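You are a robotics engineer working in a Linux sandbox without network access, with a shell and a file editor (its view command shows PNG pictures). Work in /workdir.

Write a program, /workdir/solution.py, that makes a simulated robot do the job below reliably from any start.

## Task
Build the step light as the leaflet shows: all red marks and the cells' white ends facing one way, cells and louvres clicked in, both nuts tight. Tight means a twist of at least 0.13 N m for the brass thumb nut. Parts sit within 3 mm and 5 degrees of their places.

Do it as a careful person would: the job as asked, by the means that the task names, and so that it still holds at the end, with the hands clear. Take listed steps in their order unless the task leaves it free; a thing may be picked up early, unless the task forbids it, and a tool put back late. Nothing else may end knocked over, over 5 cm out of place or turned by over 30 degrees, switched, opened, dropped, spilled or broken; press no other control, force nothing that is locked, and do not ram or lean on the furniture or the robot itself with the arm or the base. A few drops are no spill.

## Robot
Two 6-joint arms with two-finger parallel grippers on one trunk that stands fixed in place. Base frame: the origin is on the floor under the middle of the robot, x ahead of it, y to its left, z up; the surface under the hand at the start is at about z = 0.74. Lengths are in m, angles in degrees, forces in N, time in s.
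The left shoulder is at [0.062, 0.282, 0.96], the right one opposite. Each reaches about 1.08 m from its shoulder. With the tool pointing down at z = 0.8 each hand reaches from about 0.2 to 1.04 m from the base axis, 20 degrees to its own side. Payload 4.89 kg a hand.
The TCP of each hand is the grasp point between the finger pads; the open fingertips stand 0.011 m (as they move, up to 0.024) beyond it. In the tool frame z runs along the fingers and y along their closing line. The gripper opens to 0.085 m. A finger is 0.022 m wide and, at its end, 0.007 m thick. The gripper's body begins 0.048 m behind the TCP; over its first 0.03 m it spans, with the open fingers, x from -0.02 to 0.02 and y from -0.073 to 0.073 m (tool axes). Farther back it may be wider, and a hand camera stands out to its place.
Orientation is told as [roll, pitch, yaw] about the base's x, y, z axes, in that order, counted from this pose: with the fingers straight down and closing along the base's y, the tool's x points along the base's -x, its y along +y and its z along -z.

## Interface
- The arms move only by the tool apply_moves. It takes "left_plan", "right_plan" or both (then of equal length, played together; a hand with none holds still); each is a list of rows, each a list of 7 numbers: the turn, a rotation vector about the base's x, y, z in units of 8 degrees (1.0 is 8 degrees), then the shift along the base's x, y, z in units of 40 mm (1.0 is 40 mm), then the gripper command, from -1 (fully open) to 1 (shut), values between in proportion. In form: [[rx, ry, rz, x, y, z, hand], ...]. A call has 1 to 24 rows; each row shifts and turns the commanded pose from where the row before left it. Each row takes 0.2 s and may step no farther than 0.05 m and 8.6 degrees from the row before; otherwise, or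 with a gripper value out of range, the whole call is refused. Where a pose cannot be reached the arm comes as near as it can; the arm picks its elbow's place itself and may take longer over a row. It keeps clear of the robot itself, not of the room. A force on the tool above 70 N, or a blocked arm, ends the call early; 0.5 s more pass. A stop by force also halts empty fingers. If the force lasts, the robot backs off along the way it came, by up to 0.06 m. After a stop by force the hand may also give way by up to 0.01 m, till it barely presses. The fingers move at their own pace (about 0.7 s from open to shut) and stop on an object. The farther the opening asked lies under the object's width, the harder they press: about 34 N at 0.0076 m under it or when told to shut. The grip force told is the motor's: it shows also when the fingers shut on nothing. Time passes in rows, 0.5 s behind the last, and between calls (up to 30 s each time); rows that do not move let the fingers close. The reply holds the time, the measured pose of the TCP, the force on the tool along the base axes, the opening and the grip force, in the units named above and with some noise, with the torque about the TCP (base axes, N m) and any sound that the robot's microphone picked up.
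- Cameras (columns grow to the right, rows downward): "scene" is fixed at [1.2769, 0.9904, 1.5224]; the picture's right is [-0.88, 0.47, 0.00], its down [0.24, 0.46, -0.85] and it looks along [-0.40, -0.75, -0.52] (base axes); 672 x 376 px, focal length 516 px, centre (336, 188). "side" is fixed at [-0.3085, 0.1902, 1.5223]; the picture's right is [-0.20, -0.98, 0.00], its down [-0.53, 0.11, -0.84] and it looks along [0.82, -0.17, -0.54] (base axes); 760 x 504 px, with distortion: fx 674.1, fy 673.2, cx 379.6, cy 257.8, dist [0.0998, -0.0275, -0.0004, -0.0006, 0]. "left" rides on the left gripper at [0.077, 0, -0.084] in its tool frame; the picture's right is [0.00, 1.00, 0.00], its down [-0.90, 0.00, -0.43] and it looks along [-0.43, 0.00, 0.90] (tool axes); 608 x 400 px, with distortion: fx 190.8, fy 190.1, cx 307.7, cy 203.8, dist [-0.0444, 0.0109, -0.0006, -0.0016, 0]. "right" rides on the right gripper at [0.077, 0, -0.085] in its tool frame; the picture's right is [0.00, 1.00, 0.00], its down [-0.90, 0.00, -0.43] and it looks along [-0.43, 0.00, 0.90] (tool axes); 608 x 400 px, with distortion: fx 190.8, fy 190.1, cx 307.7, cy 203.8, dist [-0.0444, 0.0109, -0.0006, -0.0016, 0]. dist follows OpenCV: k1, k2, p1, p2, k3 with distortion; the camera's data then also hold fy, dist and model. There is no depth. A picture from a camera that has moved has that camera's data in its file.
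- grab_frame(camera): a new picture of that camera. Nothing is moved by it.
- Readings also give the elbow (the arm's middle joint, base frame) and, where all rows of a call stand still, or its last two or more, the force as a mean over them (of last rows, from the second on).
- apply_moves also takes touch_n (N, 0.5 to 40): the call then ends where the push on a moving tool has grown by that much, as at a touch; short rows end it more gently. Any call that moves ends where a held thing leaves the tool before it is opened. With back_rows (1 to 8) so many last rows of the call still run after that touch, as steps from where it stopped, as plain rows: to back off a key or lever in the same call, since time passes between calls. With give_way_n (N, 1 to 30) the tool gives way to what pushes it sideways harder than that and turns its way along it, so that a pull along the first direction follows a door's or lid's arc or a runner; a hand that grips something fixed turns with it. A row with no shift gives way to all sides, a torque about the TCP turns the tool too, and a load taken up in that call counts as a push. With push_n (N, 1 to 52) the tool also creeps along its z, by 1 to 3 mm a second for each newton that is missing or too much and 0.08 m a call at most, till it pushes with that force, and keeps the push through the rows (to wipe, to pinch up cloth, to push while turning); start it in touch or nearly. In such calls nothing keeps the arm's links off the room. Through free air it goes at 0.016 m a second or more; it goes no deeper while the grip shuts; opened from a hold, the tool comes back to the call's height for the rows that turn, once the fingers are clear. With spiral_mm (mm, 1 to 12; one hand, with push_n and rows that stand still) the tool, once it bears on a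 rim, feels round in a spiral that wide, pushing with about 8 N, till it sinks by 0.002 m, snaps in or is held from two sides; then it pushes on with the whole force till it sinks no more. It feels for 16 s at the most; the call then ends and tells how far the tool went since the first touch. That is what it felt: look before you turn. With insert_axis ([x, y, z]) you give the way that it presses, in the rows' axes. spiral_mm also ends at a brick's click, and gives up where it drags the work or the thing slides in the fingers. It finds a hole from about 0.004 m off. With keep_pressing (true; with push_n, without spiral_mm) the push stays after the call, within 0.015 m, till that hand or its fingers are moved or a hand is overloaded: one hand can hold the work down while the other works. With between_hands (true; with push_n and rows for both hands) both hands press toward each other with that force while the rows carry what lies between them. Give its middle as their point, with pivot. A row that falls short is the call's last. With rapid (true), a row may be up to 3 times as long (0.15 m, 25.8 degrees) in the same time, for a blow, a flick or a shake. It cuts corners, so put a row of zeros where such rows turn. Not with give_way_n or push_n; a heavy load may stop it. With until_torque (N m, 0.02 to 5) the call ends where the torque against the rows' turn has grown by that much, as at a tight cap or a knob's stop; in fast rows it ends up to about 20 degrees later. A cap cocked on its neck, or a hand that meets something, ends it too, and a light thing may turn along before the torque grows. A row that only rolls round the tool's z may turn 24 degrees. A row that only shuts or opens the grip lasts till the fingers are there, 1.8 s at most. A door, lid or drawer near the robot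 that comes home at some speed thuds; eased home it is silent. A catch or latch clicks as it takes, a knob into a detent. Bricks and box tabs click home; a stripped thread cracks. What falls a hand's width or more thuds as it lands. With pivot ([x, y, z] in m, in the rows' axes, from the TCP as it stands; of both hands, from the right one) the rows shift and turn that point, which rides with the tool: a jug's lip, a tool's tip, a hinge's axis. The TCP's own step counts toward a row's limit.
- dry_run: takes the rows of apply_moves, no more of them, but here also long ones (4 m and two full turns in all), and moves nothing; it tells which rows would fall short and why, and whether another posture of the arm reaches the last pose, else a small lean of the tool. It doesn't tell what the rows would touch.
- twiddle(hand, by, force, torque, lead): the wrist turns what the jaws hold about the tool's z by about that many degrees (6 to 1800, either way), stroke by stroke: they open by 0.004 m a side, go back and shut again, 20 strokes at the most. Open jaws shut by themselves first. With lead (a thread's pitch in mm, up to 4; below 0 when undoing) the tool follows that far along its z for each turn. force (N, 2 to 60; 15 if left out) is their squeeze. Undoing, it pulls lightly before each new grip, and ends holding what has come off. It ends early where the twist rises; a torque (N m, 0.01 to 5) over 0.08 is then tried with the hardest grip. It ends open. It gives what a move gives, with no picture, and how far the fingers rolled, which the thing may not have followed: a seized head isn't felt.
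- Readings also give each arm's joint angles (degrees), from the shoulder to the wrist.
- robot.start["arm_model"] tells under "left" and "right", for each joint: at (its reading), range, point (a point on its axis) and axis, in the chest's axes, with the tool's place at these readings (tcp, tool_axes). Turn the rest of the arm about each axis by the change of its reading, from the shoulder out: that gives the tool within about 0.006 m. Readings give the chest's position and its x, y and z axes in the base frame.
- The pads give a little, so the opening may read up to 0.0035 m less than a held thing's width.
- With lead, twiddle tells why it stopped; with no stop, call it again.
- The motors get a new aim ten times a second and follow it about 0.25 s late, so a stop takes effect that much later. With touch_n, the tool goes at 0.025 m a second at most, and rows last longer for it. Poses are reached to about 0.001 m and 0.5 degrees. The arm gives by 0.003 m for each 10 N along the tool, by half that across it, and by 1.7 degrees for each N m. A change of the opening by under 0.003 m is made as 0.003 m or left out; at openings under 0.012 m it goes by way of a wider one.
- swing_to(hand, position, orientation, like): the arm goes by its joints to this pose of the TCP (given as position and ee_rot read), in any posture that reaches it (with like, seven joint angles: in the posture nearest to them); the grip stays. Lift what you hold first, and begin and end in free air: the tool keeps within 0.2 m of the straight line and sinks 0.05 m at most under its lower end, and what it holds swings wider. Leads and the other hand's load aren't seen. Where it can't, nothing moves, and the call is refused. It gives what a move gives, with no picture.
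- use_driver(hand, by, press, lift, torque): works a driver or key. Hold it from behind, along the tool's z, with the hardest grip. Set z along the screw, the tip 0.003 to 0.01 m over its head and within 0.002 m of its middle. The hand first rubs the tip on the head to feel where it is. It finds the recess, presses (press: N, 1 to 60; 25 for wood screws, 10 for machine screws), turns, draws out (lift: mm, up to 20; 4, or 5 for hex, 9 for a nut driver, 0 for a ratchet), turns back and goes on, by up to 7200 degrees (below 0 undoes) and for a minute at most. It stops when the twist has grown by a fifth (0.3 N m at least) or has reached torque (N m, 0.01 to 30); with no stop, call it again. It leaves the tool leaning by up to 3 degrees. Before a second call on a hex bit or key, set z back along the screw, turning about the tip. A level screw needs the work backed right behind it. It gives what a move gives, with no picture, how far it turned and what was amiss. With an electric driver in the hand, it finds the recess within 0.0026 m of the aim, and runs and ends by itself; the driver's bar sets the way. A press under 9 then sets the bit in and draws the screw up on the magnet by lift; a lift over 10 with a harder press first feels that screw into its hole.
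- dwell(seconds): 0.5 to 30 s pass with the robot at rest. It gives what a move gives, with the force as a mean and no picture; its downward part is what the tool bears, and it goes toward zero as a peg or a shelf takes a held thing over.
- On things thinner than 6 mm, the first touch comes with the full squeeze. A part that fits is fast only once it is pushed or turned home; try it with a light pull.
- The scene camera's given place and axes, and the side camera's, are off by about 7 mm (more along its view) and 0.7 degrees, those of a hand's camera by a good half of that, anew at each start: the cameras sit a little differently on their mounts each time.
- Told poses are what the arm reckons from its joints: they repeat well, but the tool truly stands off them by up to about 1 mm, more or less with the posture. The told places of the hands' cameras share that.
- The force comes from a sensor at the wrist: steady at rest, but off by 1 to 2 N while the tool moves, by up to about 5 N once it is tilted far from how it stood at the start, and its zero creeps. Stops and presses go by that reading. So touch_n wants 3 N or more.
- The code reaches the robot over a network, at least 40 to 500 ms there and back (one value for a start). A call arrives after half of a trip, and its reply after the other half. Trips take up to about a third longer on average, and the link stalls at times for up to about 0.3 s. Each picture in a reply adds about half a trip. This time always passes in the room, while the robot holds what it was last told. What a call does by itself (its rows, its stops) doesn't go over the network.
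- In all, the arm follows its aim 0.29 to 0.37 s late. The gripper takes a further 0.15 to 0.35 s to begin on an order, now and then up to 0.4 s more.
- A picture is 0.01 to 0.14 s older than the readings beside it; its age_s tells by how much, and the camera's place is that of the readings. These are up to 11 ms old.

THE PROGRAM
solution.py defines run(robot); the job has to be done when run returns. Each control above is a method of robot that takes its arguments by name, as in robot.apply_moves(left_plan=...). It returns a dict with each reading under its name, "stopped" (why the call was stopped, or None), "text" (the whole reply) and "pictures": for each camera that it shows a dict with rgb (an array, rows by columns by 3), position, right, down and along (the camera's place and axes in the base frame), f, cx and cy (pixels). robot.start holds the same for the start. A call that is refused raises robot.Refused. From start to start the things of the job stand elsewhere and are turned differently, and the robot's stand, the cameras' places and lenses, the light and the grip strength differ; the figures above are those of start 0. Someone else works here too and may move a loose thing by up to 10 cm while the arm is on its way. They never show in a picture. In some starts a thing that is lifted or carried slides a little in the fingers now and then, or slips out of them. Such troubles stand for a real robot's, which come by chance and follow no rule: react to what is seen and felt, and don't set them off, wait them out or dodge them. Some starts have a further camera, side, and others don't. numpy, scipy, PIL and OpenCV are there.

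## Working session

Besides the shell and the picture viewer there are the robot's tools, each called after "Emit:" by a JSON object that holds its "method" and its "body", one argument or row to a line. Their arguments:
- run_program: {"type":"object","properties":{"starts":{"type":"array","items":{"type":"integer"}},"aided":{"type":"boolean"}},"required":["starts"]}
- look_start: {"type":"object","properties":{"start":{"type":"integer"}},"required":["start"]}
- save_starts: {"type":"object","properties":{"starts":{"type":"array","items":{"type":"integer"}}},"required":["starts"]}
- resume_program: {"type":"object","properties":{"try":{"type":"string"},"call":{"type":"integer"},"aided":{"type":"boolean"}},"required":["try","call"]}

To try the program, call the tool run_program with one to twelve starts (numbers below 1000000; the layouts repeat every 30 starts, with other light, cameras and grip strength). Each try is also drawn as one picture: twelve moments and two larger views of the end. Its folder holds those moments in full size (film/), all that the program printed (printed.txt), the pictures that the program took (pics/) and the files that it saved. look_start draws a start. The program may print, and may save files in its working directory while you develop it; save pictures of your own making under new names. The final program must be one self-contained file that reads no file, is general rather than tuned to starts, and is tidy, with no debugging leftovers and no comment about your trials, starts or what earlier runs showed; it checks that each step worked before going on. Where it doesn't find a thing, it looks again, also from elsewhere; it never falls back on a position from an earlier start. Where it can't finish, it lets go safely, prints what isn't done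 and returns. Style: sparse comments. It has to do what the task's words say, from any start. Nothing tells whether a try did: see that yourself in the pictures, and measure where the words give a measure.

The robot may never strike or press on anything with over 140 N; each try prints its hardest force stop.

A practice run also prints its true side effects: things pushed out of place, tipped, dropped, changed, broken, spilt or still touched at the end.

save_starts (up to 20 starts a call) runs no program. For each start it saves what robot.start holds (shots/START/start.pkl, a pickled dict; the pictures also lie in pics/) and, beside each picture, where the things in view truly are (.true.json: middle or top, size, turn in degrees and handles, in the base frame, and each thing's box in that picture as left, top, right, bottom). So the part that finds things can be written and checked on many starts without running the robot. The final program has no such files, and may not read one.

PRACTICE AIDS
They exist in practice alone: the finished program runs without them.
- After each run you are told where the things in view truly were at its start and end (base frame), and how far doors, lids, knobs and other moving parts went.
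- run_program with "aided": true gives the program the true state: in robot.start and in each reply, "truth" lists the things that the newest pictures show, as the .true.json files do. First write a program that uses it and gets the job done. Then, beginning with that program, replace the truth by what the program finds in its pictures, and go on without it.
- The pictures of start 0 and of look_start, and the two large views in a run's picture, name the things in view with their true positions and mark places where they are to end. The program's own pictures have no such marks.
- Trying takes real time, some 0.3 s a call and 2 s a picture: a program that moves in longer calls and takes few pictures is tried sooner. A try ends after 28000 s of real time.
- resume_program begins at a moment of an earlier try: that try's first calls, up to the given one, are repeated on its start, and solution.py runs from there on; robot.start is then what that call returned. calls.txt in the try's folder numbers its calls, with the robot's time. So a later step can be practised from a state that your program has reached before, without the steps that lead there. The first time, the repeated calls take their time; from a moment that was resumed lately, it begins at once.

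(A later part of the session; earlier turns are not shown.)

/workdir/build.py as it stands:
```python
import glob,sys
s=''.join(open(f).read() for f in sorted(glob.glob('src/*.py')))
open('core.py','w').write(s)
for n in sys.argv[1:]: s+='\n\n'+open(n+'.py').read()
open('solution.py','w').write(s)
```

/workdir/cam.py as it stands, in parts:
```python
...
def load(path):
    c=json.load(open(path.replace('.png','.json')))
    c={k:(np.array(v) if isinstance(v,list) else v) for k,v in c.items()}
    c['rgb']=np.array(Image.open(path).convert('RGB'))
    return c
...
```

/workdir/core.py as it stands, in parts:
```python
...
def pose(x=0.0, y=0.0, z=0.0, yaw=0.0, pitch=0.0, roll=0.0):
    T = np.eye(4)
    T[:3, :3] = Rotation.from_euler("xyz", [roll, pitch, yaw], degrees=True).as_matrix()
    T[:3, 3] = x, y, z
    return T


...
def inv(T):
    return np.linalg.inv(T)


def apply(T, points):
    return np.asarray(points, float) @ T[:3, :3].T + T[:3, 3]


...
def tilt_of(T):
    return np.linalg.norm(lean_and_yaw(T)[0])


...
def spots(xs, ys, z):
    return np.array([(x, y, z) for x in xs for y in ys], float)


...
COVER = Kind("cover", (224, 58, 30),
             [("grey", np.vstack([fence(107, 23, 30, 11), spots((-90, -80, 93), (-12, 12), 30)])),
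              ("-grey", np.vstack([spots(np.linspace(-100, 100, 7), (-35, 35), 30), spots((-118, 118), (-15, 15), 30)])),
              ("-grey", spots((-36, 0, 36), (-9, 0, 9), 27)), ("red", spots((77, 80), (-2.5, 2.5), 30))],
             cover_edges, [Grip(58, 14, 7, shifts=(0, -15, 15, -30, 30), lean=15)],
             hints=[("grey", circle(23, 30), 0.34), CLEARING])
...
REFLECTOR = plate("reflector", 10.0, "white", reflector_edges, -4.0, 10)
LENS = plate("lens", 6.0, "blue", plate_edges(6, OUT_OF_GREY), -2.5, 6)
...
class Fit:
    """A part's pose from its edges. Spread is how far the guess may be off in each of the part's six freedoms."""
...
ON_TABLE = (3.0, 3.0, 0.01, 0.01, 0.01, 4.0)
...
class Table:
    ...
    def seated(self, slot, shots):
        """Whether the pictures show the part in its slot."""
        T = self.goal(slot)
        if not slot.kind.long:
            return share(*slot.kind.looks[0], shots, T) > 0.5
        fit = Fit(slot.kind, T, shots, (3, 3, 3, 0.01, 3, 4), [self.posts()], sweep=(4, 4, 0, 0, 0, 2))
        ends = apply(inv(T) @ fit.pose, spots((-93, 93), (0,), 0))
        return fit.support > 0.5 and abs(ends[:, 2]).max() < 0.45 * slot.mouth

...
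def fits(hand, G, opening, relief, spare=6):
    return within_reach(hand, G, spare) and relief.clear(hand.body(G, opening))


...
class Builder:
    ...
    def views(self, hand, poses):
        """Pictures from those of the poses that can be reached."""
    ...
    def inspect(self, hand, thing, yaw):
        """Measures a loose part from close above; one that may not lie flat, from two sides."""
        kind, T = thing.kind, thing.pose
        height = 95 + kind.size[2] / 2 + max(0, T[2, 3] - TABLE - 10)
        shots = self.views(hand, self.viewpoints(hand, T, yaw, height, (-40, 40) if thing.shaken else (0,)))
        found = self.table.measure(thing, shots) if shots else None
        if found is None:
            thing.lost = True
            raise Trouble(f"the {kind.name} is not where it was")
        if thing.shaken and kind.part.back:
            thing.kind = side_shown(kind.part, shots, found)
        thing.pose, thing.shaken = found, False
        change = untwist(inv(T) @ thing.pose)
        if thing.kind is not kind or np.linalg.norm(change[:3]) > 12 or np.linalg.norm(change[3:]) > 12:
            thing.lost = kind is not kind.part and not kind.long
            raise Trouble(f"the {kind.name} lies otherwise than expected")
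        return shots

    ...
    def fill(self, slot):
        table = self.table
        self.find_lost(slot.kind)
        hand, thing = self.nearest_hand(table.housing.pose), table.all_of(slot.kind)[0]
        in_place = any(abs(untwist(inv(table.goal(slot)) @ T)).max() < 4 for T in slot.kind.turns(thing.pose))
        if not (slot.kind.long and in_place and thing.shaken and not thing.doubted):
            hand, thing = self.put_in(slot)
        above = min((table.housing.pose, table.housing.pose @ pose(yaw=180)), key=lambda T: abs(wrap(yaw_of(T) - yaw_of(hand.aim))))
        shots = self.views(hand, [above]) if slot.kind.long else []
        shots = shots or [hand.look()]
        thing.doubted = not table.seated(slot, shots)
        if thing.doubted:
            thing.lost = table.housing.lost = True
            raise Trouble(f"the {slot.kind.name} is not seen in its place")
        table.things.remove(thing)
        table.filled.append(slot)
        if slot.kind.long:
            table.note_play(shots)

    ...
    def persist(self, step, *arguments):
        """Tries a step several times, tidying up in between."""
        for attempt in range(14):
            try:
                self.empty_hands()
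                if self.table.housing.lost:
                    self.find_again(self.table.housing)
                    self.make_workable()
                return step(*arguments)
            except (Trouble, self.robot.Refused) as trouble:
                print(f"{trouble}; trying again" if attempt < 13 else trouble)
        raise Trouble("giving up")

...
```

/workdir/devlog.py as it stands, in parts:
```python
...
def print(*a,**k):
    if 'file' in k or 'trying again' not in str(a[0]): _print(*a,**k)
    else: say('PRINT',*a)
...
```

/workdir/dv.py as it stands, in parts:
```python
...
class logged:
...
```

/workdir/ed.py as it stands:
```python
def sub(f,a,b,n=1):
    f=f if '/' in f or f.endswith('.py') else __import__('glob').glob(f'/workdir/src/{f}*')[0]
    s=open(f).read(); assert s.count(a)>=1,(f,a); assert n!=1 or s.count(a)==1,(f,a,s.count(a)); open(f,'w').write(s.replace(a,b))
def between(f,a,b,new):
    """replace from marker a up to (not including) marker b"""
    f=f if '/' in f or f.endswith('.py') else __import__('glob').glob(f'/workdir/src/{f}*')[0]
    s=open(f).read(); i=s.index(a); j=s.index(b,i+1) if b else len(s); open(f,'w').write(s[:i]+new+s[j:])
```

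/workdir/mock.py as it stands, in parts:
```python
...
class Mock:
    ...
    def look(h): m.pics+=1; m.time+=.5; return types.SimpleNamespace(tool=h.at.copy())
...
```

View /workdir/tmp/a.png

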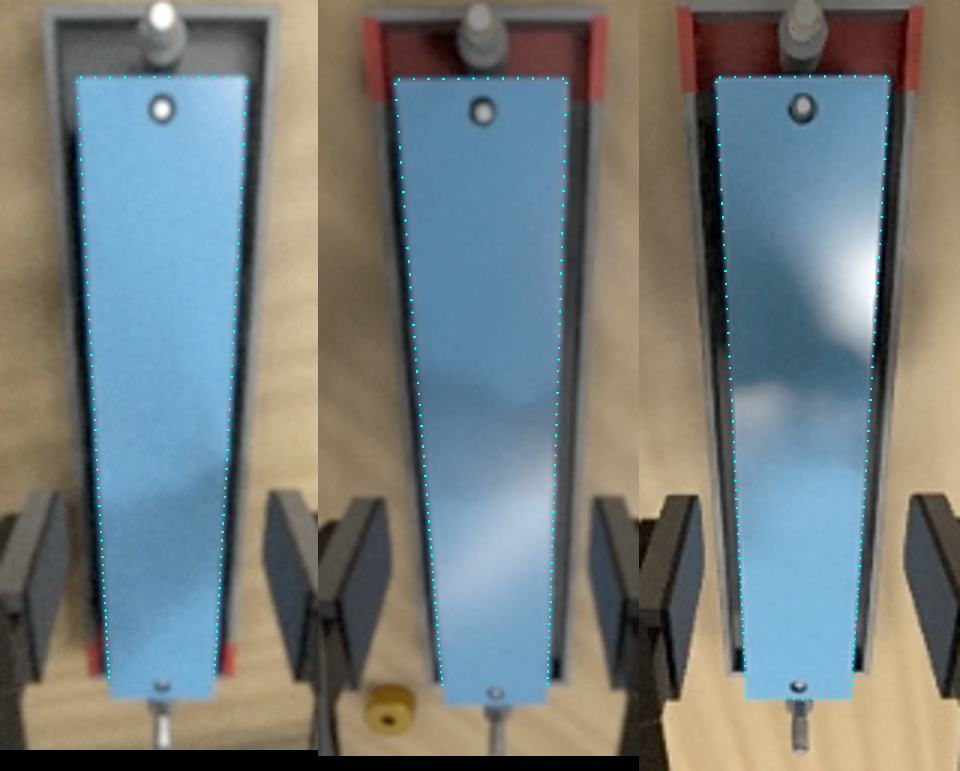

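```bash
cd /workdir; sed -n 296,345p runs/035_start159/trace.txt | cut -c1-230
```

```text
[179]     apply l 2  t=347.6 [691.7 181.1 801.5] [-0.2, -5.2, -60.8] F [0.41, -0.21, 0.38] M [0.04, 0.1, -0.03] w 46.0 0.1 
[180]     apply l 5  t=349.4 [691.7 180.9 834.3] [-0.2, -5.2, -60.8] F [-0.08, -0.14, -0.3] M [0.03, -0.02, -0.03] w 46.0 0.2 
[181]     apply l 3  t=350.7 [693.1 180.1 833.5] [-0.2, 0.0, -60.8] F [0.34, 0.03, -0.24] M [0.01, 0.09, -0.03] w 46.0 0.1 
[182]     frame left # 48
[182]   fit 54 lens [48] [692.88 179.78 780.91 -60.76  -0.4   -0.23] d [ 0.35 -0.01  3.6   0.   -0.46  0.01] sup 0.96 n 126 err [0.1  0.05 0.05]
[182]  seated False
[182] TROUBLE in fill the lens is not seen in its place
[182] PRINT the lens is not seen in its place; trying again
[182] FIND_AGAIN housing[692.71 180.09 740.01 -60.76  -0.    -0.  ] 
[183]     apply l 10  t=353.8 [713.  120.8 909.4] [0.1, -0.1, -9.2] F [0.2, 0.01, -0.09] M [-0.03, 0.04, -0.04] w 84.8 0.1 
[184]     frame left # 49
[185]     apply l 7  t=356.1 [731.7 229.4 909.8] [0.1, -0.1, -9.2] F [0.08, -0.21, -0.22] M [0.07, 0.01, -0.03] w 84.8 0.1 
[186]     frame left # 50
[186] CHECK_NEIGHBOURS housing[694.07 177.65 740.   -60.47   0.     0.  ]  
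[186]  found housing[694.07 177.65 740.   -60.47   0.     0.  ]
[186] FILL lens@0 
[186] FIND_AGAIN lens[692.68 179.95 778.24 -60.7   -0.24   0.08] 
[187]     apply l 7  t=358.7 [713.3 121.2 910.1] [-0.1, 0.1, -9.6] F [0.18, 0.02, 0.12] M [-0.08, 0.06, -0.03] w 84.8 0.0 
[188]     frame left # 51
[189]     apply l 7  t=361.1 [731.1 229.8 910.3] [-0.2, 0.1, -9.2] F [0.32, -0.01, -0.33] M [0.04, 0.01, 0.0] w 84.8 0.0 
[190]     frame left # 52
[190]  askew [51, 52] 0.94 [692.18 176.9  778.2  120.4    0.88   0.24]
[190] CHECK_NEIGHBOURS lens[692.59 179.62 778.52 -60.59  -1.79   3.37]  
[190]  found lens[692.59 179.62 778.52 -60.59  -1.79   3.37]
[190] PICK lens[692.59 179.62 778.52 -60.59  -1.79   3.37] left cost 8.7 hold [ 0.    0.   24.02  0.    0.    0.  ] 
[191]     apply l 10  t=365.2 [657.7 159.4 866.3] [0.1, 0.2, -60.4] F [0.57, 0.14, 0.08] M [-0.04, 0.1, -0.02] w 52.0 0.0 
[192]     frame left # 53
[193]     apply l 6  t=367.4 [727.3 199.4 866.6] [0.0, -0.2, -60.9] F [0.15, -0.36, -0.13] M [0.09, -0.01, -0.02] w 52.0 0.0 
[194]     frame left # 54
[194]   fit 72 lens [53, 54] [692.47 180.07 779.96 -60.75   1.25  -1.71] d [-3.1   1.18  2.28  2.09  0.24 -0.5 ] sup 0.97 n 251 err [0.09 0.05 0.04]
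[194]   fit 73 lens [53, 54] [692.47 180.07 750.   -60.75   0.     0.  ] d [ 0.  0.  0.  0.  0. -0.] sup 0.00 n 0 err [3. 3. 4.]
[194]   fit 74 lens [53, 54] [692.45 180.06 779.96 -60.75   0.96  -1.17] d [-0.46  0.01  1.43  5.31  0.17 -0.15] sup 0.97 n 251 err [0.09 0.05 0.04]
[194]   fit 75 lens [53, 54] [692.45 180.06 750.   -60.75   0.     0.  ] d [-0.  0.  0.  0.  0.  0.] sup 0.00 n 0 err [3. 3. 4.]
[194]   fit 76 lens [53, 54] [692.4  180.08 779.96 -60.75   0.     0.  ] d [-0.03 -0.04  0.    0.    0.    0.  ] sup 0.97 n 251 err [0.08 0.04 0.04]
[195]     apply l 5  t=369.6 [690.8 179.1 833.6] [2.0, 0.3, -60.4] F [0.3, -0.17, 0.16] M [0.01, 0.1, -0.04] w 52.0 0.1 
[196]     apply l 4 {'touch_n': 6} t=371.2 [691.1 179.2 820.9] [2.0, 0.3, -60.9] F [0.3, -0.1, 0.4] M [0.01, 0.06, -0.04] w 52.0 0.1 
[197]     frame left # 55
[197]   fit 77 lens [55] [692.6  179.85 779.96 -60.73   1.25  -1.71] d [ 0.26  0.01 -0.    0.   -0.    0.02] sup 0.99 n 118 err [0.09 0.05 0.05]
[197]   fit 78 lens [53, 54, 55] [692.51 179.99 779.97 -60.74   1.25  -1.71] d [-0.17 -0.01  0.    0.    0.   -0.02] sup 0.97 n 369 err [0.06 0.03 0.03]
[198]     apply l 7 {'touch_n': 6} t=373.7 [692.2 179.7 803.8] [2.0, 0.3, -60.9] F [0.1, -0.1, 0.1] M [0.0, 0.02, -0.01] w 52.0 0.1 
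[199]     apply l 2  t=375.4 [690.6 178.7 805.9] [2.1, -0.1, -60.9] F [-3.44, -1.59, 3.51] M [-0.01, 0.15, -0.04] w 28.5 4.4 
[200]     apply l 2  t=378.6 [688.9 177.5 806. ] [2.2, -0.1, -60.9] F [0.35, -0.05, -0.19] M [-0.04, 0.08, -0.02] w 52.5 0.1 
[200] TROUBLE in pick the fingers did not get the lens
[200] TROUBLE in fill the fingers did not get the lens
[200] PRINT the fingers did not get the lens; trying again
[201]     apply l 5  t=380.3 [692.3 179.5 833.9] [2.2, -0.1, -60.9] F [0.05, 0.01, -0.36] M [-0.04, 0.05, -0.05] w 52.5 0.1 
[201] FILL lens@0 
[201] FIND_AGAIN lens[692.51 179.99 779.97 -60.74   1.25  -1.71] 
[202]     apply l 10  t=383.1 [712.6 120.8 909.1] [0.2, 0.4, -9.9] F [-0.18, 0.23, -0.41] M [-0.05, 0.0, -0.02] w 85.3 0.0 
[203]     frame left # 56
```

```bash
cd /workdir; cat > tmp/s2.py <<'E'
import sys; sys.path.insert(0,'.')
import dv,pickle,re,glob
from core import *
for d in sorted(glob.glob('runs/035_start*'))+sorted(glob.glob('runs/027_start*'))[:6]:
    run=d.split('/')[1]
    S=dv.logged(run); F=pickle.load(open(f'{d}/fits.pkl','rb'))
    out=[]
    for name,K in (('reflector',REFLECTOR),('lens',LENS),('cover',COVER)):
        f=next((f for f in F if f['kind']==name and tuple(f['spread'])==ON_TABLE and len(f['shots'])==2 and f['sweep']==(4,4,0,0,0,2)),None)
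        if not f: continue
        sh=[S[j] for j in f['shots']]
        fit=Fit(K,f['pose'],sh,(3,3,3,0.01,3,4),f['solids'],f['sweep'])
        ends=apply(inv(f['pose'])@fit.pose,spots((-93,93),(0,),0))[:,2]
        out.append(f'{name} {ends.round(1)} e{fit.error[2]:.2f} s{fit.support:.2f}')
    print(run,*out,sep=' | ')
E
python3 tmp/s2.py; sed -n 45,130p src/30_shot.py
```

```text
035_start156 | reflector [-0.2  0.5] e0.07 s0.96 | lens [0.3 1.5] e0.11 s0.81 | cover [0.2 0.8] e0.11 s0.68
035_start157 | reflector [-0.1 -0. ] e0.07 s1.00 | lens [-0.  0.] e0.11 s0.64 | cover [-0.4 -1. ] e0.11 s0.81
035_start158 | reflector [ 0.1 -0.2] e0.08 s1.00 | lens [0.3 0.1] e0.13 s0.72 | cover [0.1 0.2] e0.09 s0.90
035_start159 | reflector [0.1 0.6] e0.08 s1.00
035_start160 | reflector [0.2 0.3] e0.10 s1.00 | lens [0.8 0.2] e0.14 s0.66 | cover [-0.6 -0.2] e0.09 s0.88
035_start161 | reflector [0.  0.1] e0.06 s1.00 | lens [0.3 0.6] e0.11 s0.83 | cover [-0.1  0. ] e0.09 s0.85
035_start162 | reflector [0.2 0.1] e0.09 s1.00 | lens [1.5 0.7] e0.12 s0.80 | cover [0.1 0. ] e0.12 s0.85
035_start163 | reflector [-0.3 -0.4] e0.06 s1.00 | lens [-0.1 -0.3] e0.11 s0.78 | cover [-0.  -0.1] e0.06 s0.90
035_start164 | reflector [ 0.1 -0. ] e0.06 s1.00 | lens [0.5 0.6] e0.11 s0.80 | cover [-0.1 -0.1] e0.09 s0.89
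035_start165 | reflector [-0.4 -0.7] e0.07 s0.96 | lens [0.3 0.4] e0.13 s0.58 | cover [ 0.2 -0.1] e0.06 s0.82
027_start126 | reflector [0.3 0.7] e0.07 s1.00 | lens [0.8 1.9] e0.10 s0.94 | cover [0.  0.5] e0.10 s0.85
027_start127 | reflector [0.5 0.4] e0.07 s1.00 | lens [2. 1.] e0.10 s0.82 | cover [-0.2  0.2] e0.10 s0.86
027_start128 | reflector [ 0.2 -0. ] e0.07 s1.00 | lens [1.8 1.2] e0.11 s0.82 | cover [-0.2 -0.3] e0.10 s0.83
027_start129 | reflector [-0.1  0.2] e0.08 s1.00 | lens [1.  1.8] e0.12 s0.83 | cover [ 0.2 -0. ] e0.11 s0.81
027_start130 | reflector [0.2 0.1] e0.10 s1.00 | lens [1.  0.4] e0.11 s0.77 | cover [-0.2 -0.1] e0.09 s0.79
027_start131 | reflector [-0.1  0. ] e0.07 s0.96 | lens [0.7 1.1] e0.13 s0.71 | cover [-0.1  0.4] e0.11 s0.75
        wood = (warmth > 0.35) & (tone[..., 0] > 0.03) & (tone[..., 2] > 3.7)
        usual = np.median(tone[wood], axis=0) if wood.sum() > 500 else np.float32([0.2, -0.33, 4.7])
        local = usual
        for blur in (16, 7):
            wood = (abs(tone - local) < [0.05, 0.09, 0.7]).all(2) & (abs(tone - usual) < [0.07, 0.13, 1.0]).all(2)
            sums = np.dstack([tone * wood[..., None], wood]).astype(np.float32)
            sums = cv2.resize(sums, None, fx=0.25, fy=0.25, interpolation=cv2.INTER_AREA)
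            sums = cv2.resize(cv2.GaussianBlur(sums, (0, 0), blur), tone.shape[1::-1])
            local = (sums[..., :3] + 0.03 * local) / (sums[..., 3:] + 0.03)
        self.tone = (tone - local).astype(np.float32)
        gain = np.exp([0.2 - usual[0], 0.0, -0.33 - usual[1]]) * 120 / np.exp(usual[2])
        self.rgb = rgb * gain.astype(np.float32)
        self.masked = [(self.tool @ hand.load.in_hand, hand.load.kind)] if hand.load else []
        self.plan_view = None

    @property
    def camera(self):
        return self.tool @ self.hand.mount @ self.hand.lens_fix

    def project(self, points, camera=None):
        q = apply(inv(self.camera if camera is None else camera), points)
        x, y = np.clip(q[:, :2].T / np.maximum(q[:, 2], 1e-3), -2.5, 2.5)
        k1, k2, p1, p2, k3 = self.dist
        r2 = x * x + y * y
        bulge = 1 + r2 * (k1 + r2 * (k2 + r2 * k3))
        u = x * bulge + 2 * p1 * x * y + p2 * (r2 + 2 * x * x)
        v = y * bulge + p1 * (r2 + 2 * y * y) + 2 * p2 * x * y
        return np.c_[u, v] * self.focal + self.centre

    def sees(self, points, solids=(), margin=2.0):
        pixels = self.project(points)
        rows, columns = self.rgb.shape[:2]
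        inside = (pixels > 4).all(1) & (pixels < [columns - 5, rows - 50]).all(1)
        own = (self.tool, grown(gripper_boxes(self.opening), margin))
        inside[inside] = ~blocked(self.camera[:3, 3], points[inside], [own, *solids])
        return inside

    def materials(self):
        """The picture redrawn as from straight above: a map for each material, and one of what is seen."""
        if self.plan_view is None:
            hidden = np.zeros(self.rgb.shape[:2], np.uint8)
            for T, boxes in [(self.tool, gripper_boxes(self.opening))] + [(U, kind.boxes) for U, kind in self.masked]:
                for b in grown(boxes, 3):
                    cv2.fillConvexPoly(hidden, cv2.convexHull(self.project(apply(T, corners(b))).astype(np.int32)), 1)
            hidden[[0, 1, -2, -1]] = hidden[:, [0, 1, -2, -1]] = hidden[-55:] = 1
            lens = np.array([[self.focal[0], 0, self.centre[0]], [0, self.focal[1], self.centre[1]], [0, 0, 1]])
            upright = np.array([[PLAN_FOCAL, 0, PLAN_HALF], [0, PLAN_FOCAL, PLAN_HALF], [0, 0, 1.0]])
            turn = np.diag([1.0, -1.0, -1.0]) @ self.camera[:3, :3]
            size = (2 * PLAN_HALF + 1,) * 2
            pixels = np.dstack(cv2.initUndistortRectifyMap(lens, np.array(self.dist), turn, upright, size, cv2.CV_32F))
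            pixels = np.nan_to_num(pixels).clip(-9, 9999)
            seen = 1 - sample(hidden, pixels, cv2.INTER_NEAREST).astype(np.float32)
            seen[[0, -1]] = seen[:, [0, -1]] = 0
            maps = dict(materials_of(sample(self.tone, pixels)), seen=1.0)
            self.plan_view = {name: (255 * m * seen).astype(np.uint8) for name, m in maps.items()}
        return self.plan_view

    def plan_index(self, x, y, z):
        eye = self.camera[:3, 3]
        scale = np.float32(PLAN_FOCAL / np.maximum(eye[2] - z, 20))
        column = ((x - np.float32(eye[0])) * scale + (PLAN_HALF + 0.5)).astype(np.int32).clip(0, 2 * PLAN_HALF)
        row = ((np.float32(eye[1]) - y) * scale + (PLAN_HALF + 0.5)).astype(np.int32).clip(0, 2 * PLAN_HALF)
        return row * (2 * PLAN_HALF + 1) + column


def ramp(value, zero, one):
    return np.clip((value - zero) / (one - zero), 0, 1)


def materials_of(tone):
    red, blue, light = np.moveaxis(tone, -1, 0)
    wood = ramp(abs(red), 0.13, 0.06) * ramp(abs(blue), 0.2, 0.1)
    grey = ramp(abs(red + 0.18), 0.2, 0.1) * ramp(abs(blue - 0.29), 0.22, 0.11)
    return dict(wood=wood * ramp(light, -1.1, -0.7), grey=grey,
                white=grey * ramp(light, -0.25, 0.1),
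                paper=ramp(abs(red + 0.15), 0.14, 0.08) * ramp(blue, 0.08, 0.16) * ramp(light, -0.6, -0.25),
                black=ramp(light, 0.1, -0.35) * ramp(blue, 0.03, 0.17) * ramp(red, -0.5, -0.35),
                green=ramp(red, -0.22, -0.38) * ramp(blue, 0.32, 0.2),
                blue=ramp(red, -0.22, -0.36) * ramp(blue, 0.3, 0.42),
                red=ramp(red, 0.03, 0.25) * ramp(blue, -0.05, 0.08),
                brass=ramp(blue, -0.15, -0.35) * ramp(abs(red - 0.05), 0.3, 0.2))


def sample(image, pixels, how=cv2.INTER_LINEAR):
    pixels = pixels.astype(np.float32)
    return cv2.remap(image, pixels[..., 0], pixels[..., 1], how, borderMode=cv2.BORDER_REPLICATE)
```

```bash
cd /workdir; grep -c "seated False" runs/02[5-7]_*/trace.txt runs/03*/trace.txt | grep -v ":0"; sed -n 583,800p runs/035_start159/trace.txt | grep -v "apply\|frame" | cut -c1-200
```

```text
runs/035_start159/trace.txt:3
runs/035_start162/trace.txt:2
[322] FILL lens@0 
[322] FIND_AGAIN lens[693.06 178.89 778.22 -61.    -0.23  -0.23] 
[326]  askew [96, 97] 0.93 [692.33 176.22 778.49 119.99   1.28   0.66]
[326] CHECK_NEIGHBOURS lens[692.71 179.63 778.9  -60.77  -0.99   2.39]  
[326]  found lens[692.71 179.63 778.9  -60.77  -0.99   2.39]
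[326] PICK lens[692.71 179.63 778.9  -60.77  -0.99   2.39] left cost 18.9 hold [-36.    0.   23.1   0.    0.    0. ] 
[330]   fit 250 lens [98, 99] [692.57 179.96 779.68 -60.94   0.75  -0.41] d [-3.06  1.63  3.08  0.73  0.46  1.09] sup 0.99 n 251 err [0.09 0.05 0.04]
[330]   fit 251 lens [98, 99] [692.57 179.96 750.   -60.94   0.     0.  ] d [0. 0. 0. 0. 0. 0.] sup 0.00 n 0 err [3. 3. 4.]
[330]   fit 252 lens [98, 99] [692.5  180.04 779.68 -60.93   0.     0.  ] d [-0.11 -0.02  0.    0.    0.    0.  ] sup 0.98 n 251 err [0.09 0.04 0.04]
[330]   fit 253 lens [98, 99] [692.56 179.96 779.69 -60.93   0.58  -0.12] d [-0.36 -0.    0.79  2.96  0.14 -0.15] sup 0.99 n 251 err [0.09 0.05 0.04]
[330]   fit 254 lens [98, 99] [692.56 179.96 750.   -60.93   0.     0.  ] d [-0.  0.  0.  0.  0.  0.] sup 0.00 n 0 err [3. 3. 4.]
[330]   fit 255 lens [98, 99] [692.5  180.04 779.69 -60.93   0.     0.  ] d [-0.1  -0.01  0.    0.    0.    0.  ] sup 0.98 n 251 err [0.09 0.04 0.04]
[333]   fit 256 lens [100] [692.89 179.59 779.68 -60.9    0.     0.  ] d [ 0.59  0.12  0.    0.   -0.    0.03] sup 0.99 n 95 err [0.11 0.07 0.08]
[333]   fit 257 lens [98, 99, 100] [692.65 179.82 779.68 -60.95   0.     0.  ] d [-0.32 -0.1   0.   -0.    0.   -0.05] sup 0.97 n 346 err [0.07 0.04 0.04]
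[339]   fit 258 lens [101] [782.89 187.04 810.87 -60.45  -0.37  -0.05] d [ 0.55 -0.08 -1.3   0.01 -0.52 -0.3 ] sup 1.00 n 62 err [0.17 0.1  0.08]
[339]   fit 259 lens [102] [640.51 105.62 811.19 -60.29   0.01  -0.24] d [ 0.46 -0.   -1.33  0.01 -0.2  -0.22] sup 1.00 n 62 err [0.18 0.1  0.09]
[339]   fit 260 reflector [101, 102] [693.14 179.97 767.3  -60.96  -0.     0.  ] d [-2.54  0.61  0.   -0.   -0.   -0.79] sup 1.00 n 183 err [0.11 0.05 0.05]
[339]  doubt 0.16
[339] LOWER left [675.94 211.46 802.68 -60.77   0.25   0.15] lens@0 {'searching': False}
[341] TROUBLE in lower the lens has slipped out of the fingers
[341] TROUBLE in fill the lens has slipped out of the fingers
[341] PRINT the lens has slipped out of the fingers; trying again
[342] FILL lens@0 
[342] FIND_AGAIN lens[693.74 179.92 740.   -60.82   0.     0.  ] 
[346]  askew [103, 104] 1.00 [656.09 157.95 749.96 120.04  -0.78  -0.53]
[346] CHECK_NEIGHBOURS lens[656.09 156.03 749.26 -60.74  15.06 -27.9 ]  
[346]  found lens[656.09 156.03 749.26 -60.74  15.06 -27.9 ]
[346] RELAY lens[656.09 156.03 749.26 -60.74  15.06 -27.9 ]  
[346]   relay -> False
[346] SLIDE lens[656.09 156.03 749.26 -60.74  15.06 -27.9 ]  
[350]   fit 277 lens [105, 106] [656.24 156.14 749.98 -60.83  16.27 -29.44] d [-0.35  0.37 -1.66 33.63 -0.14  0.06] sup 1.00 n 275 err [0.09 0.07 0.06]
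[350]   fit 278 lens [105, 106] [655.91 155.81 750.   -60.96   0.     0.  ] d [ 0.12 -0.45 -0.    0.    0.   -0.13] sup 0.45 n 159 err [0.18 0.14 0.07]
[350]   fit 279 lens [105, 106] [656.25 156.12 749.99 -60.83  16.56 -29.93] d [ 0.01  0.54  0.53  2.51  0.3  -0.19] sup 1.00 n 275 err [0.09 0.07 0.06]
[350]   fit 280 lens [105, 106] [655.91 155.8  750.   -60.96   0.     0.  ] d [ 0.11 -0.46 -0.    0.    0.   -0.12] sup 0.45 n 159 err [0.18 0.14 0.07]
[359]   fit 281 lens [107, 108] [655.87 156.17 750.8  -60.81  16.74 -29.77] d [ 1.78  0.85 -3.86 33.17 -0.19 -0.31] sup 0.99 n 259 err [0.11 0.11 0.05]
[359]   fit 282 lens [107, 108] [654.42 155.07 750.   -61.64  -0.    -0.  ] d [ 0.26 -1.81 -0.    0.   -0.   -0.83] sup 0.52 n 151 err [0.17 0.17 0.09]
[359]   fit 283 lens [107, 108] [621.44 165.72 741.07 -64.14   4.58   1.28] d [ 0.12 -0.26  1.07  0.98  4.65 -3.31] sup 0.03 n 282 err [1.54 1.17 1.33]
[359]   fit 284 lens [107, 108] [620.42 164.72 740.   -68.32   0.     0.  ] d [ 0.46 -1.36  0.    0.    0.   -4.18] sup 0.02 n 278 err [1.75 0.99 0.96]
[359] TROUBLE in slide the lens lies otherwise than expected
[359] TROUBLE in fill the lens lies otherwise than expected
[359] PRINT the lens lies otherwise than expected; trying again
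[359] FILL lens@0 
[359] RELAY lens[655.87 156.17 750.8  -60.81  16.74 -29.77]  
[359]   relay -> False
[359] SLIDE lens[655.87 156.17 750.8  -60.81  16.74 -29.77]  
[361]   fit 285 lens [109] [655.38 154.75 750.8  -60.87   0.     0.  ] d [-1.19 -0.86 -0.    0.    0.   -1.14] sup 0.62 n 79 err [0.26 0.16 0.08]
[361] TROUBLE in slide the lens lies otherwise than expected
[361] TROUBLE in fill the lens lies otherwise than expected
[361] PRINT the lens lies otherwise than expected; trying again
[361] FILL lens@0 
[361] SLIDE lens[655.38 154.75 750.8  -60.87   0.     0.  ]  
[361]   slide -> False
[361] RELAY lens[655.38 154.75 750.8  -60.87   0.     0.  ]  
[361]   relay -> False
[361] SLIDE lens[655.38 154.75 750.8  -60.87   0.     0.  ]  
[361]   slide -> False
[361] TROUBLE in fill the lens cannot be brought within reach
[361] PRINT the lens cannot be brought within reach; trying again
[361] FILL lens@0 
[361] FIND_AGAIN lens[655.38 154.75 750.8  -60.87   0.     0.  ] 
[365]  askew [110, 111] 1.00 [656.56 156.05 751.57 119.55  -0.    -0.  ]
[365] CHECK_NEIGHBOURS lens[656.19 156.06 749.84 -60.8   15.54 -28.65]  
[365]  found lens[656.19 156.06 749.84 -60.8   15.54 -28.65]
[365] RELAY lens[656.19 156.06 749.84 -60.8   15.54 -28.65]  
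[365]   relay -> False
[365] SLIDE lens[656.19 156.06 749.84 -60.8   15.54 -28.65]  
[369]   fit 302 lens [112, 113] [656.09 156.13 750.14 -60.82  16.03 -29.06] d [ 0.16  0.26 -3.14 33.19 -0.51 -1.13] sup 1.00 n 274 err [0.09 0.07 0.06]
[369]   fit 303 lens [112, 113] [655.73 155.82 750.   -60.94   0.    -0.  ] d [ 0.09 -0.47 -0.    0.    0.   -0.12] sup 0.47 n 158 err [0.17 0.15 0.07]
[369]   fit 304 lens [112, 113] [656.11 156.13 750.13 -60.82  16.27 -29.49] d [-0.1   0.12  0.27  1.09  0.22 -0.08] sup 1.00 n 274 err [0.09 0.07 0.06]
[369]   fit 305 lens [112, 113] [655.72 155.82 750.   -60.95   0.    -0.  ] d [ 0.08 -0.49 -0.    0.    0.   -0.13] sup 0.47 n 158 err [0.17 0.15 0.07]
[378]   fit 306 lens [114, 115] [652.11 155.13 742.45 -60.82  -2.12   3.56] d [-0.41 -2.76 -4.99 -5.54 -2.65 -0.38] sup 0.94 n 273 err [0.11 0.1  0.09]
[378]   fit 307 lens [114, 115] [653.3  155.41 740.   -60.35  -0.     0.  ] d [ 0.33  1.17  0.   -0.   -0.    0.47] sup 0.73 n 208 err [0.13 0.08 0.08]
[378]   fit 308 lens [114, 115] [620.91 165.58 739.59 -62.71   0.9    0.45] d [ 0.05 -0.66 -0.41  0.03  1.01 -1.89] sup 0.01 n 270 err [2.52 1.04 1.05]
[378]   fit 309 lens [114, 115] [620.66 165.24 740.   -63.2    0.     0.  ] d [ 0.19 -0.38  0.    0.    0.   -0.5 ] sup 0.02 n 276 err [2.36 0.4  0.38]
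[378] TROUBLE in slide the lens lies otherwise than expected
[378] TROUBLE in fill the lens lies otherwise than expected
[378] PRINT the lens lies otherwise than expected; trying again
[378] FILL lens@0 
[378] RELAY lens[652.11 155.13 742.45 -60.82  -2.12   3.56]  
[378]   relay -> False
[378] SLIDE lens[652.11 155.13 742.45 -60.82  -2.12   3.56]  
[380]   fit 310 lens [116] [660.43 139.14 742.45 -60.86   0.     0.  ] d [-4.16 -2.75 -0.   -0.    0.    0.29] sup 0.80 n 126 err [0.27 0.07 0.08]
[380] TROUBLE in slide the lens lies otherwise than expected
[380] TROUBLE in fill the lens lies otherwise than expected
[380] TROUBLE in build giving up
[380] FINISH 
[381] MAXRSS 274 cpu 46
```

```bash
cd /workdir; ls runs/035_start159 runs/035_start159/film; cat tmp/v1.py; sed -n 605,624p runs/035_start159/trace.txt | cut -c1-260
```

```text
runs/035_start159:
calls.txt
film
film.png
fits.pkl
log.pkl
pics
printed.txt
solution.py
trace.txt

runs/035_start159/film:
00_0s.png
01_24s.png
02_66s.png
03_93s.png
04_122s.png
05_156s.png
06_220s.png
07_272s.png
08_340s.png
09_421s.png
10_580s.png
11_672s.png
import sys; sys.path.insert(0,'/workdir')
from dv import *
KINDS["nut*9"]=UPTURNED_NUT
run=sys.argv[1]; ids=[int(a) for a in sys.argv[2:]]
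S=logged(run)
mont([crop(S[i].raw,(0,0,608,400),1.3,0.8) for i in ids],2,'tmp/a.png',ids)
[333]     frame left # 100
[333]   fit 256 lens [100] [692.89 179.59 779.68 -60.9    0.     0.  ] d [ 0.59  0.12  0.    0.   -0.    0.03] sup 0.99 n 95 err [0.11 0.07 0.08]
[333]   fit 257 lens [98, 99, 100] [692.65 179.82 779.68 -60.95   0.     0.  ] d [-0.32 -0.1   0.   -0.    0.   -0.05] sup 0.97 n 346 err [0.07 0.04 0.04]
[334]     apply l 7 {'touch_n': 6} t=585.9 [675.4 211.1 803.5] [-0.1, 0.2, -61.1] F [0.2, -0.2, 0.2] M [0.04, 0.04, 0.0] w 52.0 0.0 
[335]     apply l 2  t=588.4 [675.4 211.1 803.6] [-0.2, 0.1, -60.6] F [0.34, -0.23, 0.13] M [0.03, 0.06, 0.01] w 36.0 28.7 
[336]     apply l 9  t=591.0 [765.  218.5 836.2] [-0.3, 0.3, -60.2] F [0.39, 0.0, -0.57] M [0.03, 0.03, -0.03] w 36.0 28.7 
[337]     frame left # 101
[338]     apply l 8  t=593.6 [622.4 136.9 836.5] [0.1, 0.2, -60.1] F [0.28, -0.17, -0.36] M [-0.01, 0.09, -0.02] w 36.0 28.0 
[339]     frame left # 102
[339]   fit 258 lens [101] [782.89 187.04 810.87 -60.45  -0.37  -0.05] d [ 0.55 -0.08 -1.3   0.01 -0.52 -0.3 ] sup 1.00 n 62 err [0.17 0.1  0.08]
[339]   fit 259 lens [102] [640.51 105.62 811.19 -60.29   0.01  -0.24] d [ 0.46 -0.   -1.33  0.01 -0.2  -0.22] sup 1.00 n 62 err [0.18 0.1  0.09]
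[339]   fit 260 reflector [101, 102] [693.14 179.97 767.3  -60.96  -0.     0.  ] d [-2.54  0.61  0.   -0.   -0.   -0.79] sup 1.00 n 183 err [0.11 0.05 0.05]
[339]  doubt 0.16
[339] LOWER left [675.94 211.46 802.68 -60.77   0.25   0.15] lens@0 {'searching': False}
[340]     apply l 6  t=595.8 [675.6 211.4 836.9] [0.1, 0.2, -60.6] F [0.15, -0.22, -0.63] M [0.07, 0.02, -0.02] w 36.0 28.0 
[341]     apply l 7  t=597.6 [675.9 211.5 836.9] [0.2, 0.0, -60.6] F [0.2, -0.2, 0.2] M [0.03, 0.04, 0.01] w 26.7 0.0 stopped in row 6 (left hand): the held thing left the tool; the commanded pose is now the measured one
[341] TROUBLE in lower the lens has slipped out of the fingers
[341] TROUBLE in fill the lens has slipped out of the fingers
[341] PRINT the lens has slipped out of the fingers; trying again
[342]     apply l 2  t=598.7 [675.9 211.4 837. ] [0.2, 0.1, -60.6] F [0.16, -0.07, 0.18] M [0.03, 0.05, 0.0] w 26.7 0.0 
```

```bash
cd /workdir; cp -r src tmp/src_035b; cat > tmp/e36.py <<'E'
from ed import *
sub('60','abs(ends[:, 2]).max() < 0.45 * slot.mouth','abs(ends[:, 2]).max() < 0.45 * slot.mouth + 1.5')
sub('80','''        shots = shots or [hand.look()]
''','''        shots = shots or [hand.look()]
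        if slot.kind.long and not table.seated(slot, shots):
            shots += self.views(hand, [above @ pose(y=y) for y in (-70, 70)])
''')
sub('80','thing.pose, thing.shaken = found, False','thing.pose, thing.shaken = found, tilt_of(found) > 2')
sub('80','for attempt in range(14):','for attempt in range(24):')
sub('80','if attempt < 13 else','if attempt < 23 else')
E
PYTHONPATH=. python3 tmp/e36.py; grep -n "shaken" src/*.py | cut -c1-190; cat xf.py; cat xdrop.py; cat mock.py | head -120
```

```text
src/60_table.py:23:        self.lost = self.strayed = self.shaken = self.doubted = False
src/60_table.py:142:        if thing.shaken:
src/80_job.py:118:        shots = self.views(hand, self.viewpoints(hand, T, yaw, height, (-40, 40) if thing.shaken else (0,)))
src/80_job.py:123:        if thing.shaken and kind.part.back:
src/80_job.py:125:        thing.pose, thing.shaken = found, tilt_of(found) > 2
src/80_job.py:168:                thing.lost, thing.strayed, thing.shaken = False, True, thing is not table.housing
src/80_job.py:183:                    other.shaken = True
src/80_job.py:330:            hand.aim, thing.pose, thing.shaken = hand.at.copy(), end, slope > 0.05
src/80_job.py:473:            thing.kind, thing.shaken, thing.strayed = UPTURNED_NUT, True, True
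src/80_job.py:482:        if not (slot.kind.long and in_place and thing.shaken and not thing.doubted):
run=spied(run)
CHANCE={'cell':0.2,'board':0.5,'reflector':0.5,'lens':0.5,'cover':0.4,'louvre':0.2,'nut':0.3}
RNG=[None]; PLAN={}
_fill=Builder.fill
def fill(self,slot):
    if RNG[0] is None: RNG[0]=np.random.default_rng(int(abs(SPY[0].start['pictures']['scene']['position'][0])*1e7))
    if slot not in PLAN:
        PLAN[slot]=1; PLAN['left']=RNG[0].choice([0,0,0,0,1,2]) if RNG[0].random()<CHANCE[slot.kind.name] else None
    return _fill(self,slot)
Builder.fill=fill
_glide=Hand.glide
def glide(self,poses):
    if self.load and PLAN.get('left') is not None and len(poses)>2 and apart(poses[0],poses[-1])>25:
        if PLAN['left']==0:
            n=min(len(poses),21); SPY[0].inject=(int(RNG[0].integers(min(3,n-2),n)),1-2*min(85,self.grip.width+6)/WIDE_OPEN); PLAN['left']=None
        else: PLAN['left']-=1
    return _glide(self,poses)
Hand.glide=glide
run=spied(run)
"""Kinematic mock with perfect perception: exercises planner and job logic."""
import sys,types,time,pickle,glob,traceback
import dv,core
from core import *
exec(open('devlog.py').read(),core.__dict__)
from dv import truth,KINDS,brief
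real=dict(search=core.search,Fit=core.Fit,share=core.share,sight=core.Table.sightings)
def overview(s):
    if 1<=s<=12: return dv.survey_shots(s)
    g=glob.glob(f'runs/*_start{s}/fits.pkl')
    return dv.logged(g[0].split('/')[1])[:6] if g else None
class Mock:
    class Refused(Exception): pass
    def __init__(m,s):
        m.start=pickle.load(open(f'shots/{s}/start.pkl','rb'))
        m.things=[types.SimpleNamespace(kind=KINDS[k],pose=shifted(T,z=1 if k=='cell' else 0),done=False) for k,T in truth(s) if k in KINDS and k!='leaflet']
        m.H={n:Hand(m,n) for n in('left','right')}; m.at={n:h.aim.copy() for n,h in m.H.items()}; m.w={n:85.3 for n in m.H}; m.held={n:None for n in m.H}
        m.calls=m.rows=m.pics=0; m.time=0
    def reply(m,stopped=None,text=''):
        r=dict(stopped=stopped,text=text)
        for n,T in m.at.items():
            r[n+'_position']=T[:3,3]/1000; r[n+'_ee_rot']=Rotation.from_matrix(T[:3,:3]).as_euler('xyz',degrees=True); r[n+'_gripper_width']=m.w[n]/1000
        return r
    def support(m,t,P):
        B=[x for x in m.things if x.kind is HOUSING][0]
        for sl in SLOTS:
            if sl.kind is t.kind and apart(B.pose@sl.pose,P)<1.2: return TABLE+sl.pose[2,3]+(5.5 if t.kind is NUT else 0),sl
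        return TABLE,None
    def apply_moves(m,left_plan=None,right_plan=None,touch_n=None,**k):
        n='left' if left_plan else 'right'; rows=left_plan or right_plan; m.calls+=1; m.time+=1; text=''
        assert len(rows)<=24
        for r in rows:
            r=np.array(r); m.time+=max(.2,np.linalg.norm(r[3:6])*40/25 if touch_n else 0)
            assert np.linalg.norm(r[:3])*8<=8.6 and np.linalg.norm(r[3:6])*40<=50,r
            T=m.at[n].copy(); T[:3,:3]=Rotation.from_rotvec(r[:3]*8,degrees=True).as_matrix()@T[:3,:3]; T[:3,3]+=r[3:6]*40
            st,roll,_=m.H[n].posture(T)
            if st>816.5 or abs(roll)>175: print('   UNREACHABLE',st,roll); return m.reply(None,'out of reach')
            ask=85.3*(1-r[6])/2
            if m.held[n] and ask>m.w[n]+1: m.held[n]=None
            if not m.held[n]:
                tip=apply(T,[0,0,-22])
                for t in m.things:
                    q=apply(inv(t.pose),tip)
                    for k,g in enumerate(t.kind.grips):
                        if ask<g.width<m.w[n]-3 and abs(q[k])<45 and abs(q[1-k])<(9 if t.kind is NUT else 4) and -6<q[2]<t.kind.size[2]+6 and not t.done: m.held[n]=(t,inv(T)@t.pose); m.w[n]=g.width
                if not m.held[n]: m.w[n]=ask
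            if m.held[n]:
                t,rel=m.held[n]; P=T@rel; z,sl=m.support(t,P)
                if P[2,3]<z-.01 and touch_n:
                    T[2,3]+=z-P[2,3]; m.at[n]=T; t.pose=T@rel
                    if sl and sl.kind is not NUT: t.done=True
                    return m.reply('touch','heard: snap' if sl and sl.clicks else '')
                t.pose=P
            elif ask<1:
                tip=apply(T,corners(box(-11,11,-7,7,-24,-24))); low=tip[tip[:,2]<tip[:,2].min()+1.5].mean(0); low[2]=tip[:,2].min()
                for t in m.things:
                    q=apply(inv(t.pose),low)
                    if (abs(q[:2])<t.kind.size[:2]/2+3).all() and q[2]<t.kind.size[2]:
                        if touch_n: T[2,3]+=t.kind.size[2]-q[2]; m.at[n]=T; return m.reply('touch')
                        t.pose=shifted(t.pose,*(T-m.at[n])[:2,3])
            m.at[n]=T
        return m.reply()
    def twiddle(m,hand,**k):
        m.held[hand][0].done=True; m.held[hand]=None; m.w[hand]=32; m.time+=150
        return m.reply('x','fingers rolled: 2000.0 rose to the torque')
def test(s,verbose=False):
    ov=overview(s)
    if ov is None: return
    m=Mock(s); core.search=real['search']
    leaf=core.search(LEAFLET,ov,(800,0),750,TABLE)[0][1]
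    def near(kind,c,r): return sorted([t for t in m.things if t.kind is kind and np.hypot(*(t.pose[:2,3]-c))<r],key=lambda t:np.hypot(*(t.pose[:2,3]-c)))
    core.search=lambda kind,shots,c,r,z,most=1,least=0:[(1,leaf)] if kind is LEAFLET else [(1,t.pose.copy()) for t in near(kind,c,r)][:most]
    core.Table.sightings=lambda self,kind,shots,z,centre=None,radius=0:[(1,t.pose.copy()) for t in m.things if t.kind is kind]
    class F:
        def __init__(f,kind,guess,*a,**k):
            t=near(kind,guess[:2,3],8); f.support=1.0 if t else 0; f.error=np.zeros(6)
            f.pose=min(kind.turns(t[0].pose),key=lambda U:abs(wrap(yaw_of(U)-yaw_of(guess)))) if t else guess
            if t and kind is NUT: f.pose=guess.copy(); f.pose[:3,3]=t[0].pose[:3,3]
    core.Fit=F; core.Table.seated=lambda *a:True; core.share=lambda m,p,s,T:1 if T.ndim==2 else real['share'](m,p,s,T)
    def cal(hand,*a): hand.calibrated=True; return True
    core.calibrate=cal
    def look(h): m.pics+=1; m.time+=.5; return types.SimpleNamespace(tool=h.at.copy())
    core.Hand.look=look
    b=Builder(m); ev=[]
    lr=b.look_round
    b.look_round=lambda *a:(lr(*a),list(ov))[1]
    for name in('relay','slide','pick'):
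        def w(thing,x,f=getattr(b,name),name=name):
            T=thing.pose.copy()
            if name=='pick':
                ev.append(f'{x.hand.name[0].upper()}{thing.kind.name[:3]}'+('X' if x.grip is not thing.kind.grips[0] else '')+(f'^{tilt_of(x.hold):.0f}' if tilt_of(x.hold)>1 else '')+(f'/{x.hold[0,3]-x.hold[0,2]*22:.0f}' if abs(x.hold[0,3]-x.hold[0,2]*22)>8 else '')); return f(thing,x)
            r=f(thing,x); ev.append(f'[{name} {thing.kind.name} {apart(T,thing.pose):.0f} {r}]'); return r
        setattr(b,name,w)
    t=time.time()
    try: b.build(); b.finish(); ok='ok'
    except Trouble as e: ok='FAIL '+str(e)
    print(s,ok,f'{m.calls}c {m.pics}p {m.time:.0f}s cpu{time.time()-t:.0f}',''.join(h.name[0] for h in b.hands if h.calibrated),' '.join(ev))
if __name__=='__main__':
    for s in map(int,sys.argv[1:]): test(s)
```

```bash
cd /workdir; python3 build.py devlog xf; time python3 mock.py $(seq 1 24) 2>&1 | cut -c1-60
```

```text
1 ok 227c 84p 913s cpu2 lr Rcel Lcel Lcel Lboa Lref Llen Lco
2 ok 236c 87p 952s cpu3 lr Lcel Lcel Lcel Lboa^15 Lref^20/16
3 ok 231c 87p 924s cpu2 lr Rcel Rcel Rcel Lboa Lref^5 [slide
4 ok 237c 87p 947s cpu2 lr Rhou [relay housing 238 True] Rce
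5 ok 243c 89p 967s cpu3 lr Lhou [relay housing 171 True] Lce
6 ok 250c 89p 975s cpu3 lr Lhou [relay housing 196 True] Lce
7 ok 241c 87p 961s cpu3 lr Lcel Lcel Lcel Lboa Lref^20 [slid
8 ok 215c 83p 872s cpu1 lr Rcel Rcel Rcel Lboa Lref Llen^5 R
9 ok 221c 84p 891s cpu2 lr Rcel Rcel Rcel Lboa Lref [slide l
10 ok 257c 91p 1009s cpu4 lr Lcel Lcel Lcel Lboa^10 [slide r
11 ok 218c 83p 889s cpu1 lr Rcel Rcel Rcel Lboa Lref^5 Llen^
12 ok 210c 83p 857s cpu1 lr Rcel Rcel Rcel Rboa Rref Rlen Rc
13 ok 259c 91p 992s cpu3 lr Lcel Lcel Lcel Lboa Lref^20/-16 
14 ok 244c 89p 975s cpu3 lr Lcel Lcel Lcel Lboa [slide refle
15 ok 234c 87p 946s cpu3 lr Rcel Rcel Rcel Lboa^5 [slide ref
16 ok 229c 86p 919s cpu2 lr Rcel Rcel Rcel Lboa Lref [slide 
17 ok 224c 85p 900s cpu2 lr Rcel Rcel Rcel Lboa Lref Llen Rc
18 ok 213c 83p 872s cpu1 lr Rcel Rcel Rcel Lboa Lref Llen^20
19 ok 227c 85p 917s cpu2 lr Rcel Rcel Rcel Lboa Lref [slide 
20 ok 235c 87p 954s cpu2 lr Rcel Rcel Rcel Lboa Lref^5 [slid
21 ok 223c 84p 886s cpu2 lr Lcel Lcel Lcel Lboa Lref Llen Lc
22 ok 229c 84p 936s cpu2 lr Rcel Rcel Rcel Lboa Lref^15 [sli
23 ok 213c 83p 873s cpu1 lr Rcel Rcel Rcel Lboa Lref^5 Llen^
24 ok 252c 89p 995s cpu3 lr Rcel Lcel Lcel Lboa Lref [slide 
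real	1m38.550s
user	1m37.289s
sys	0m1.741s
```

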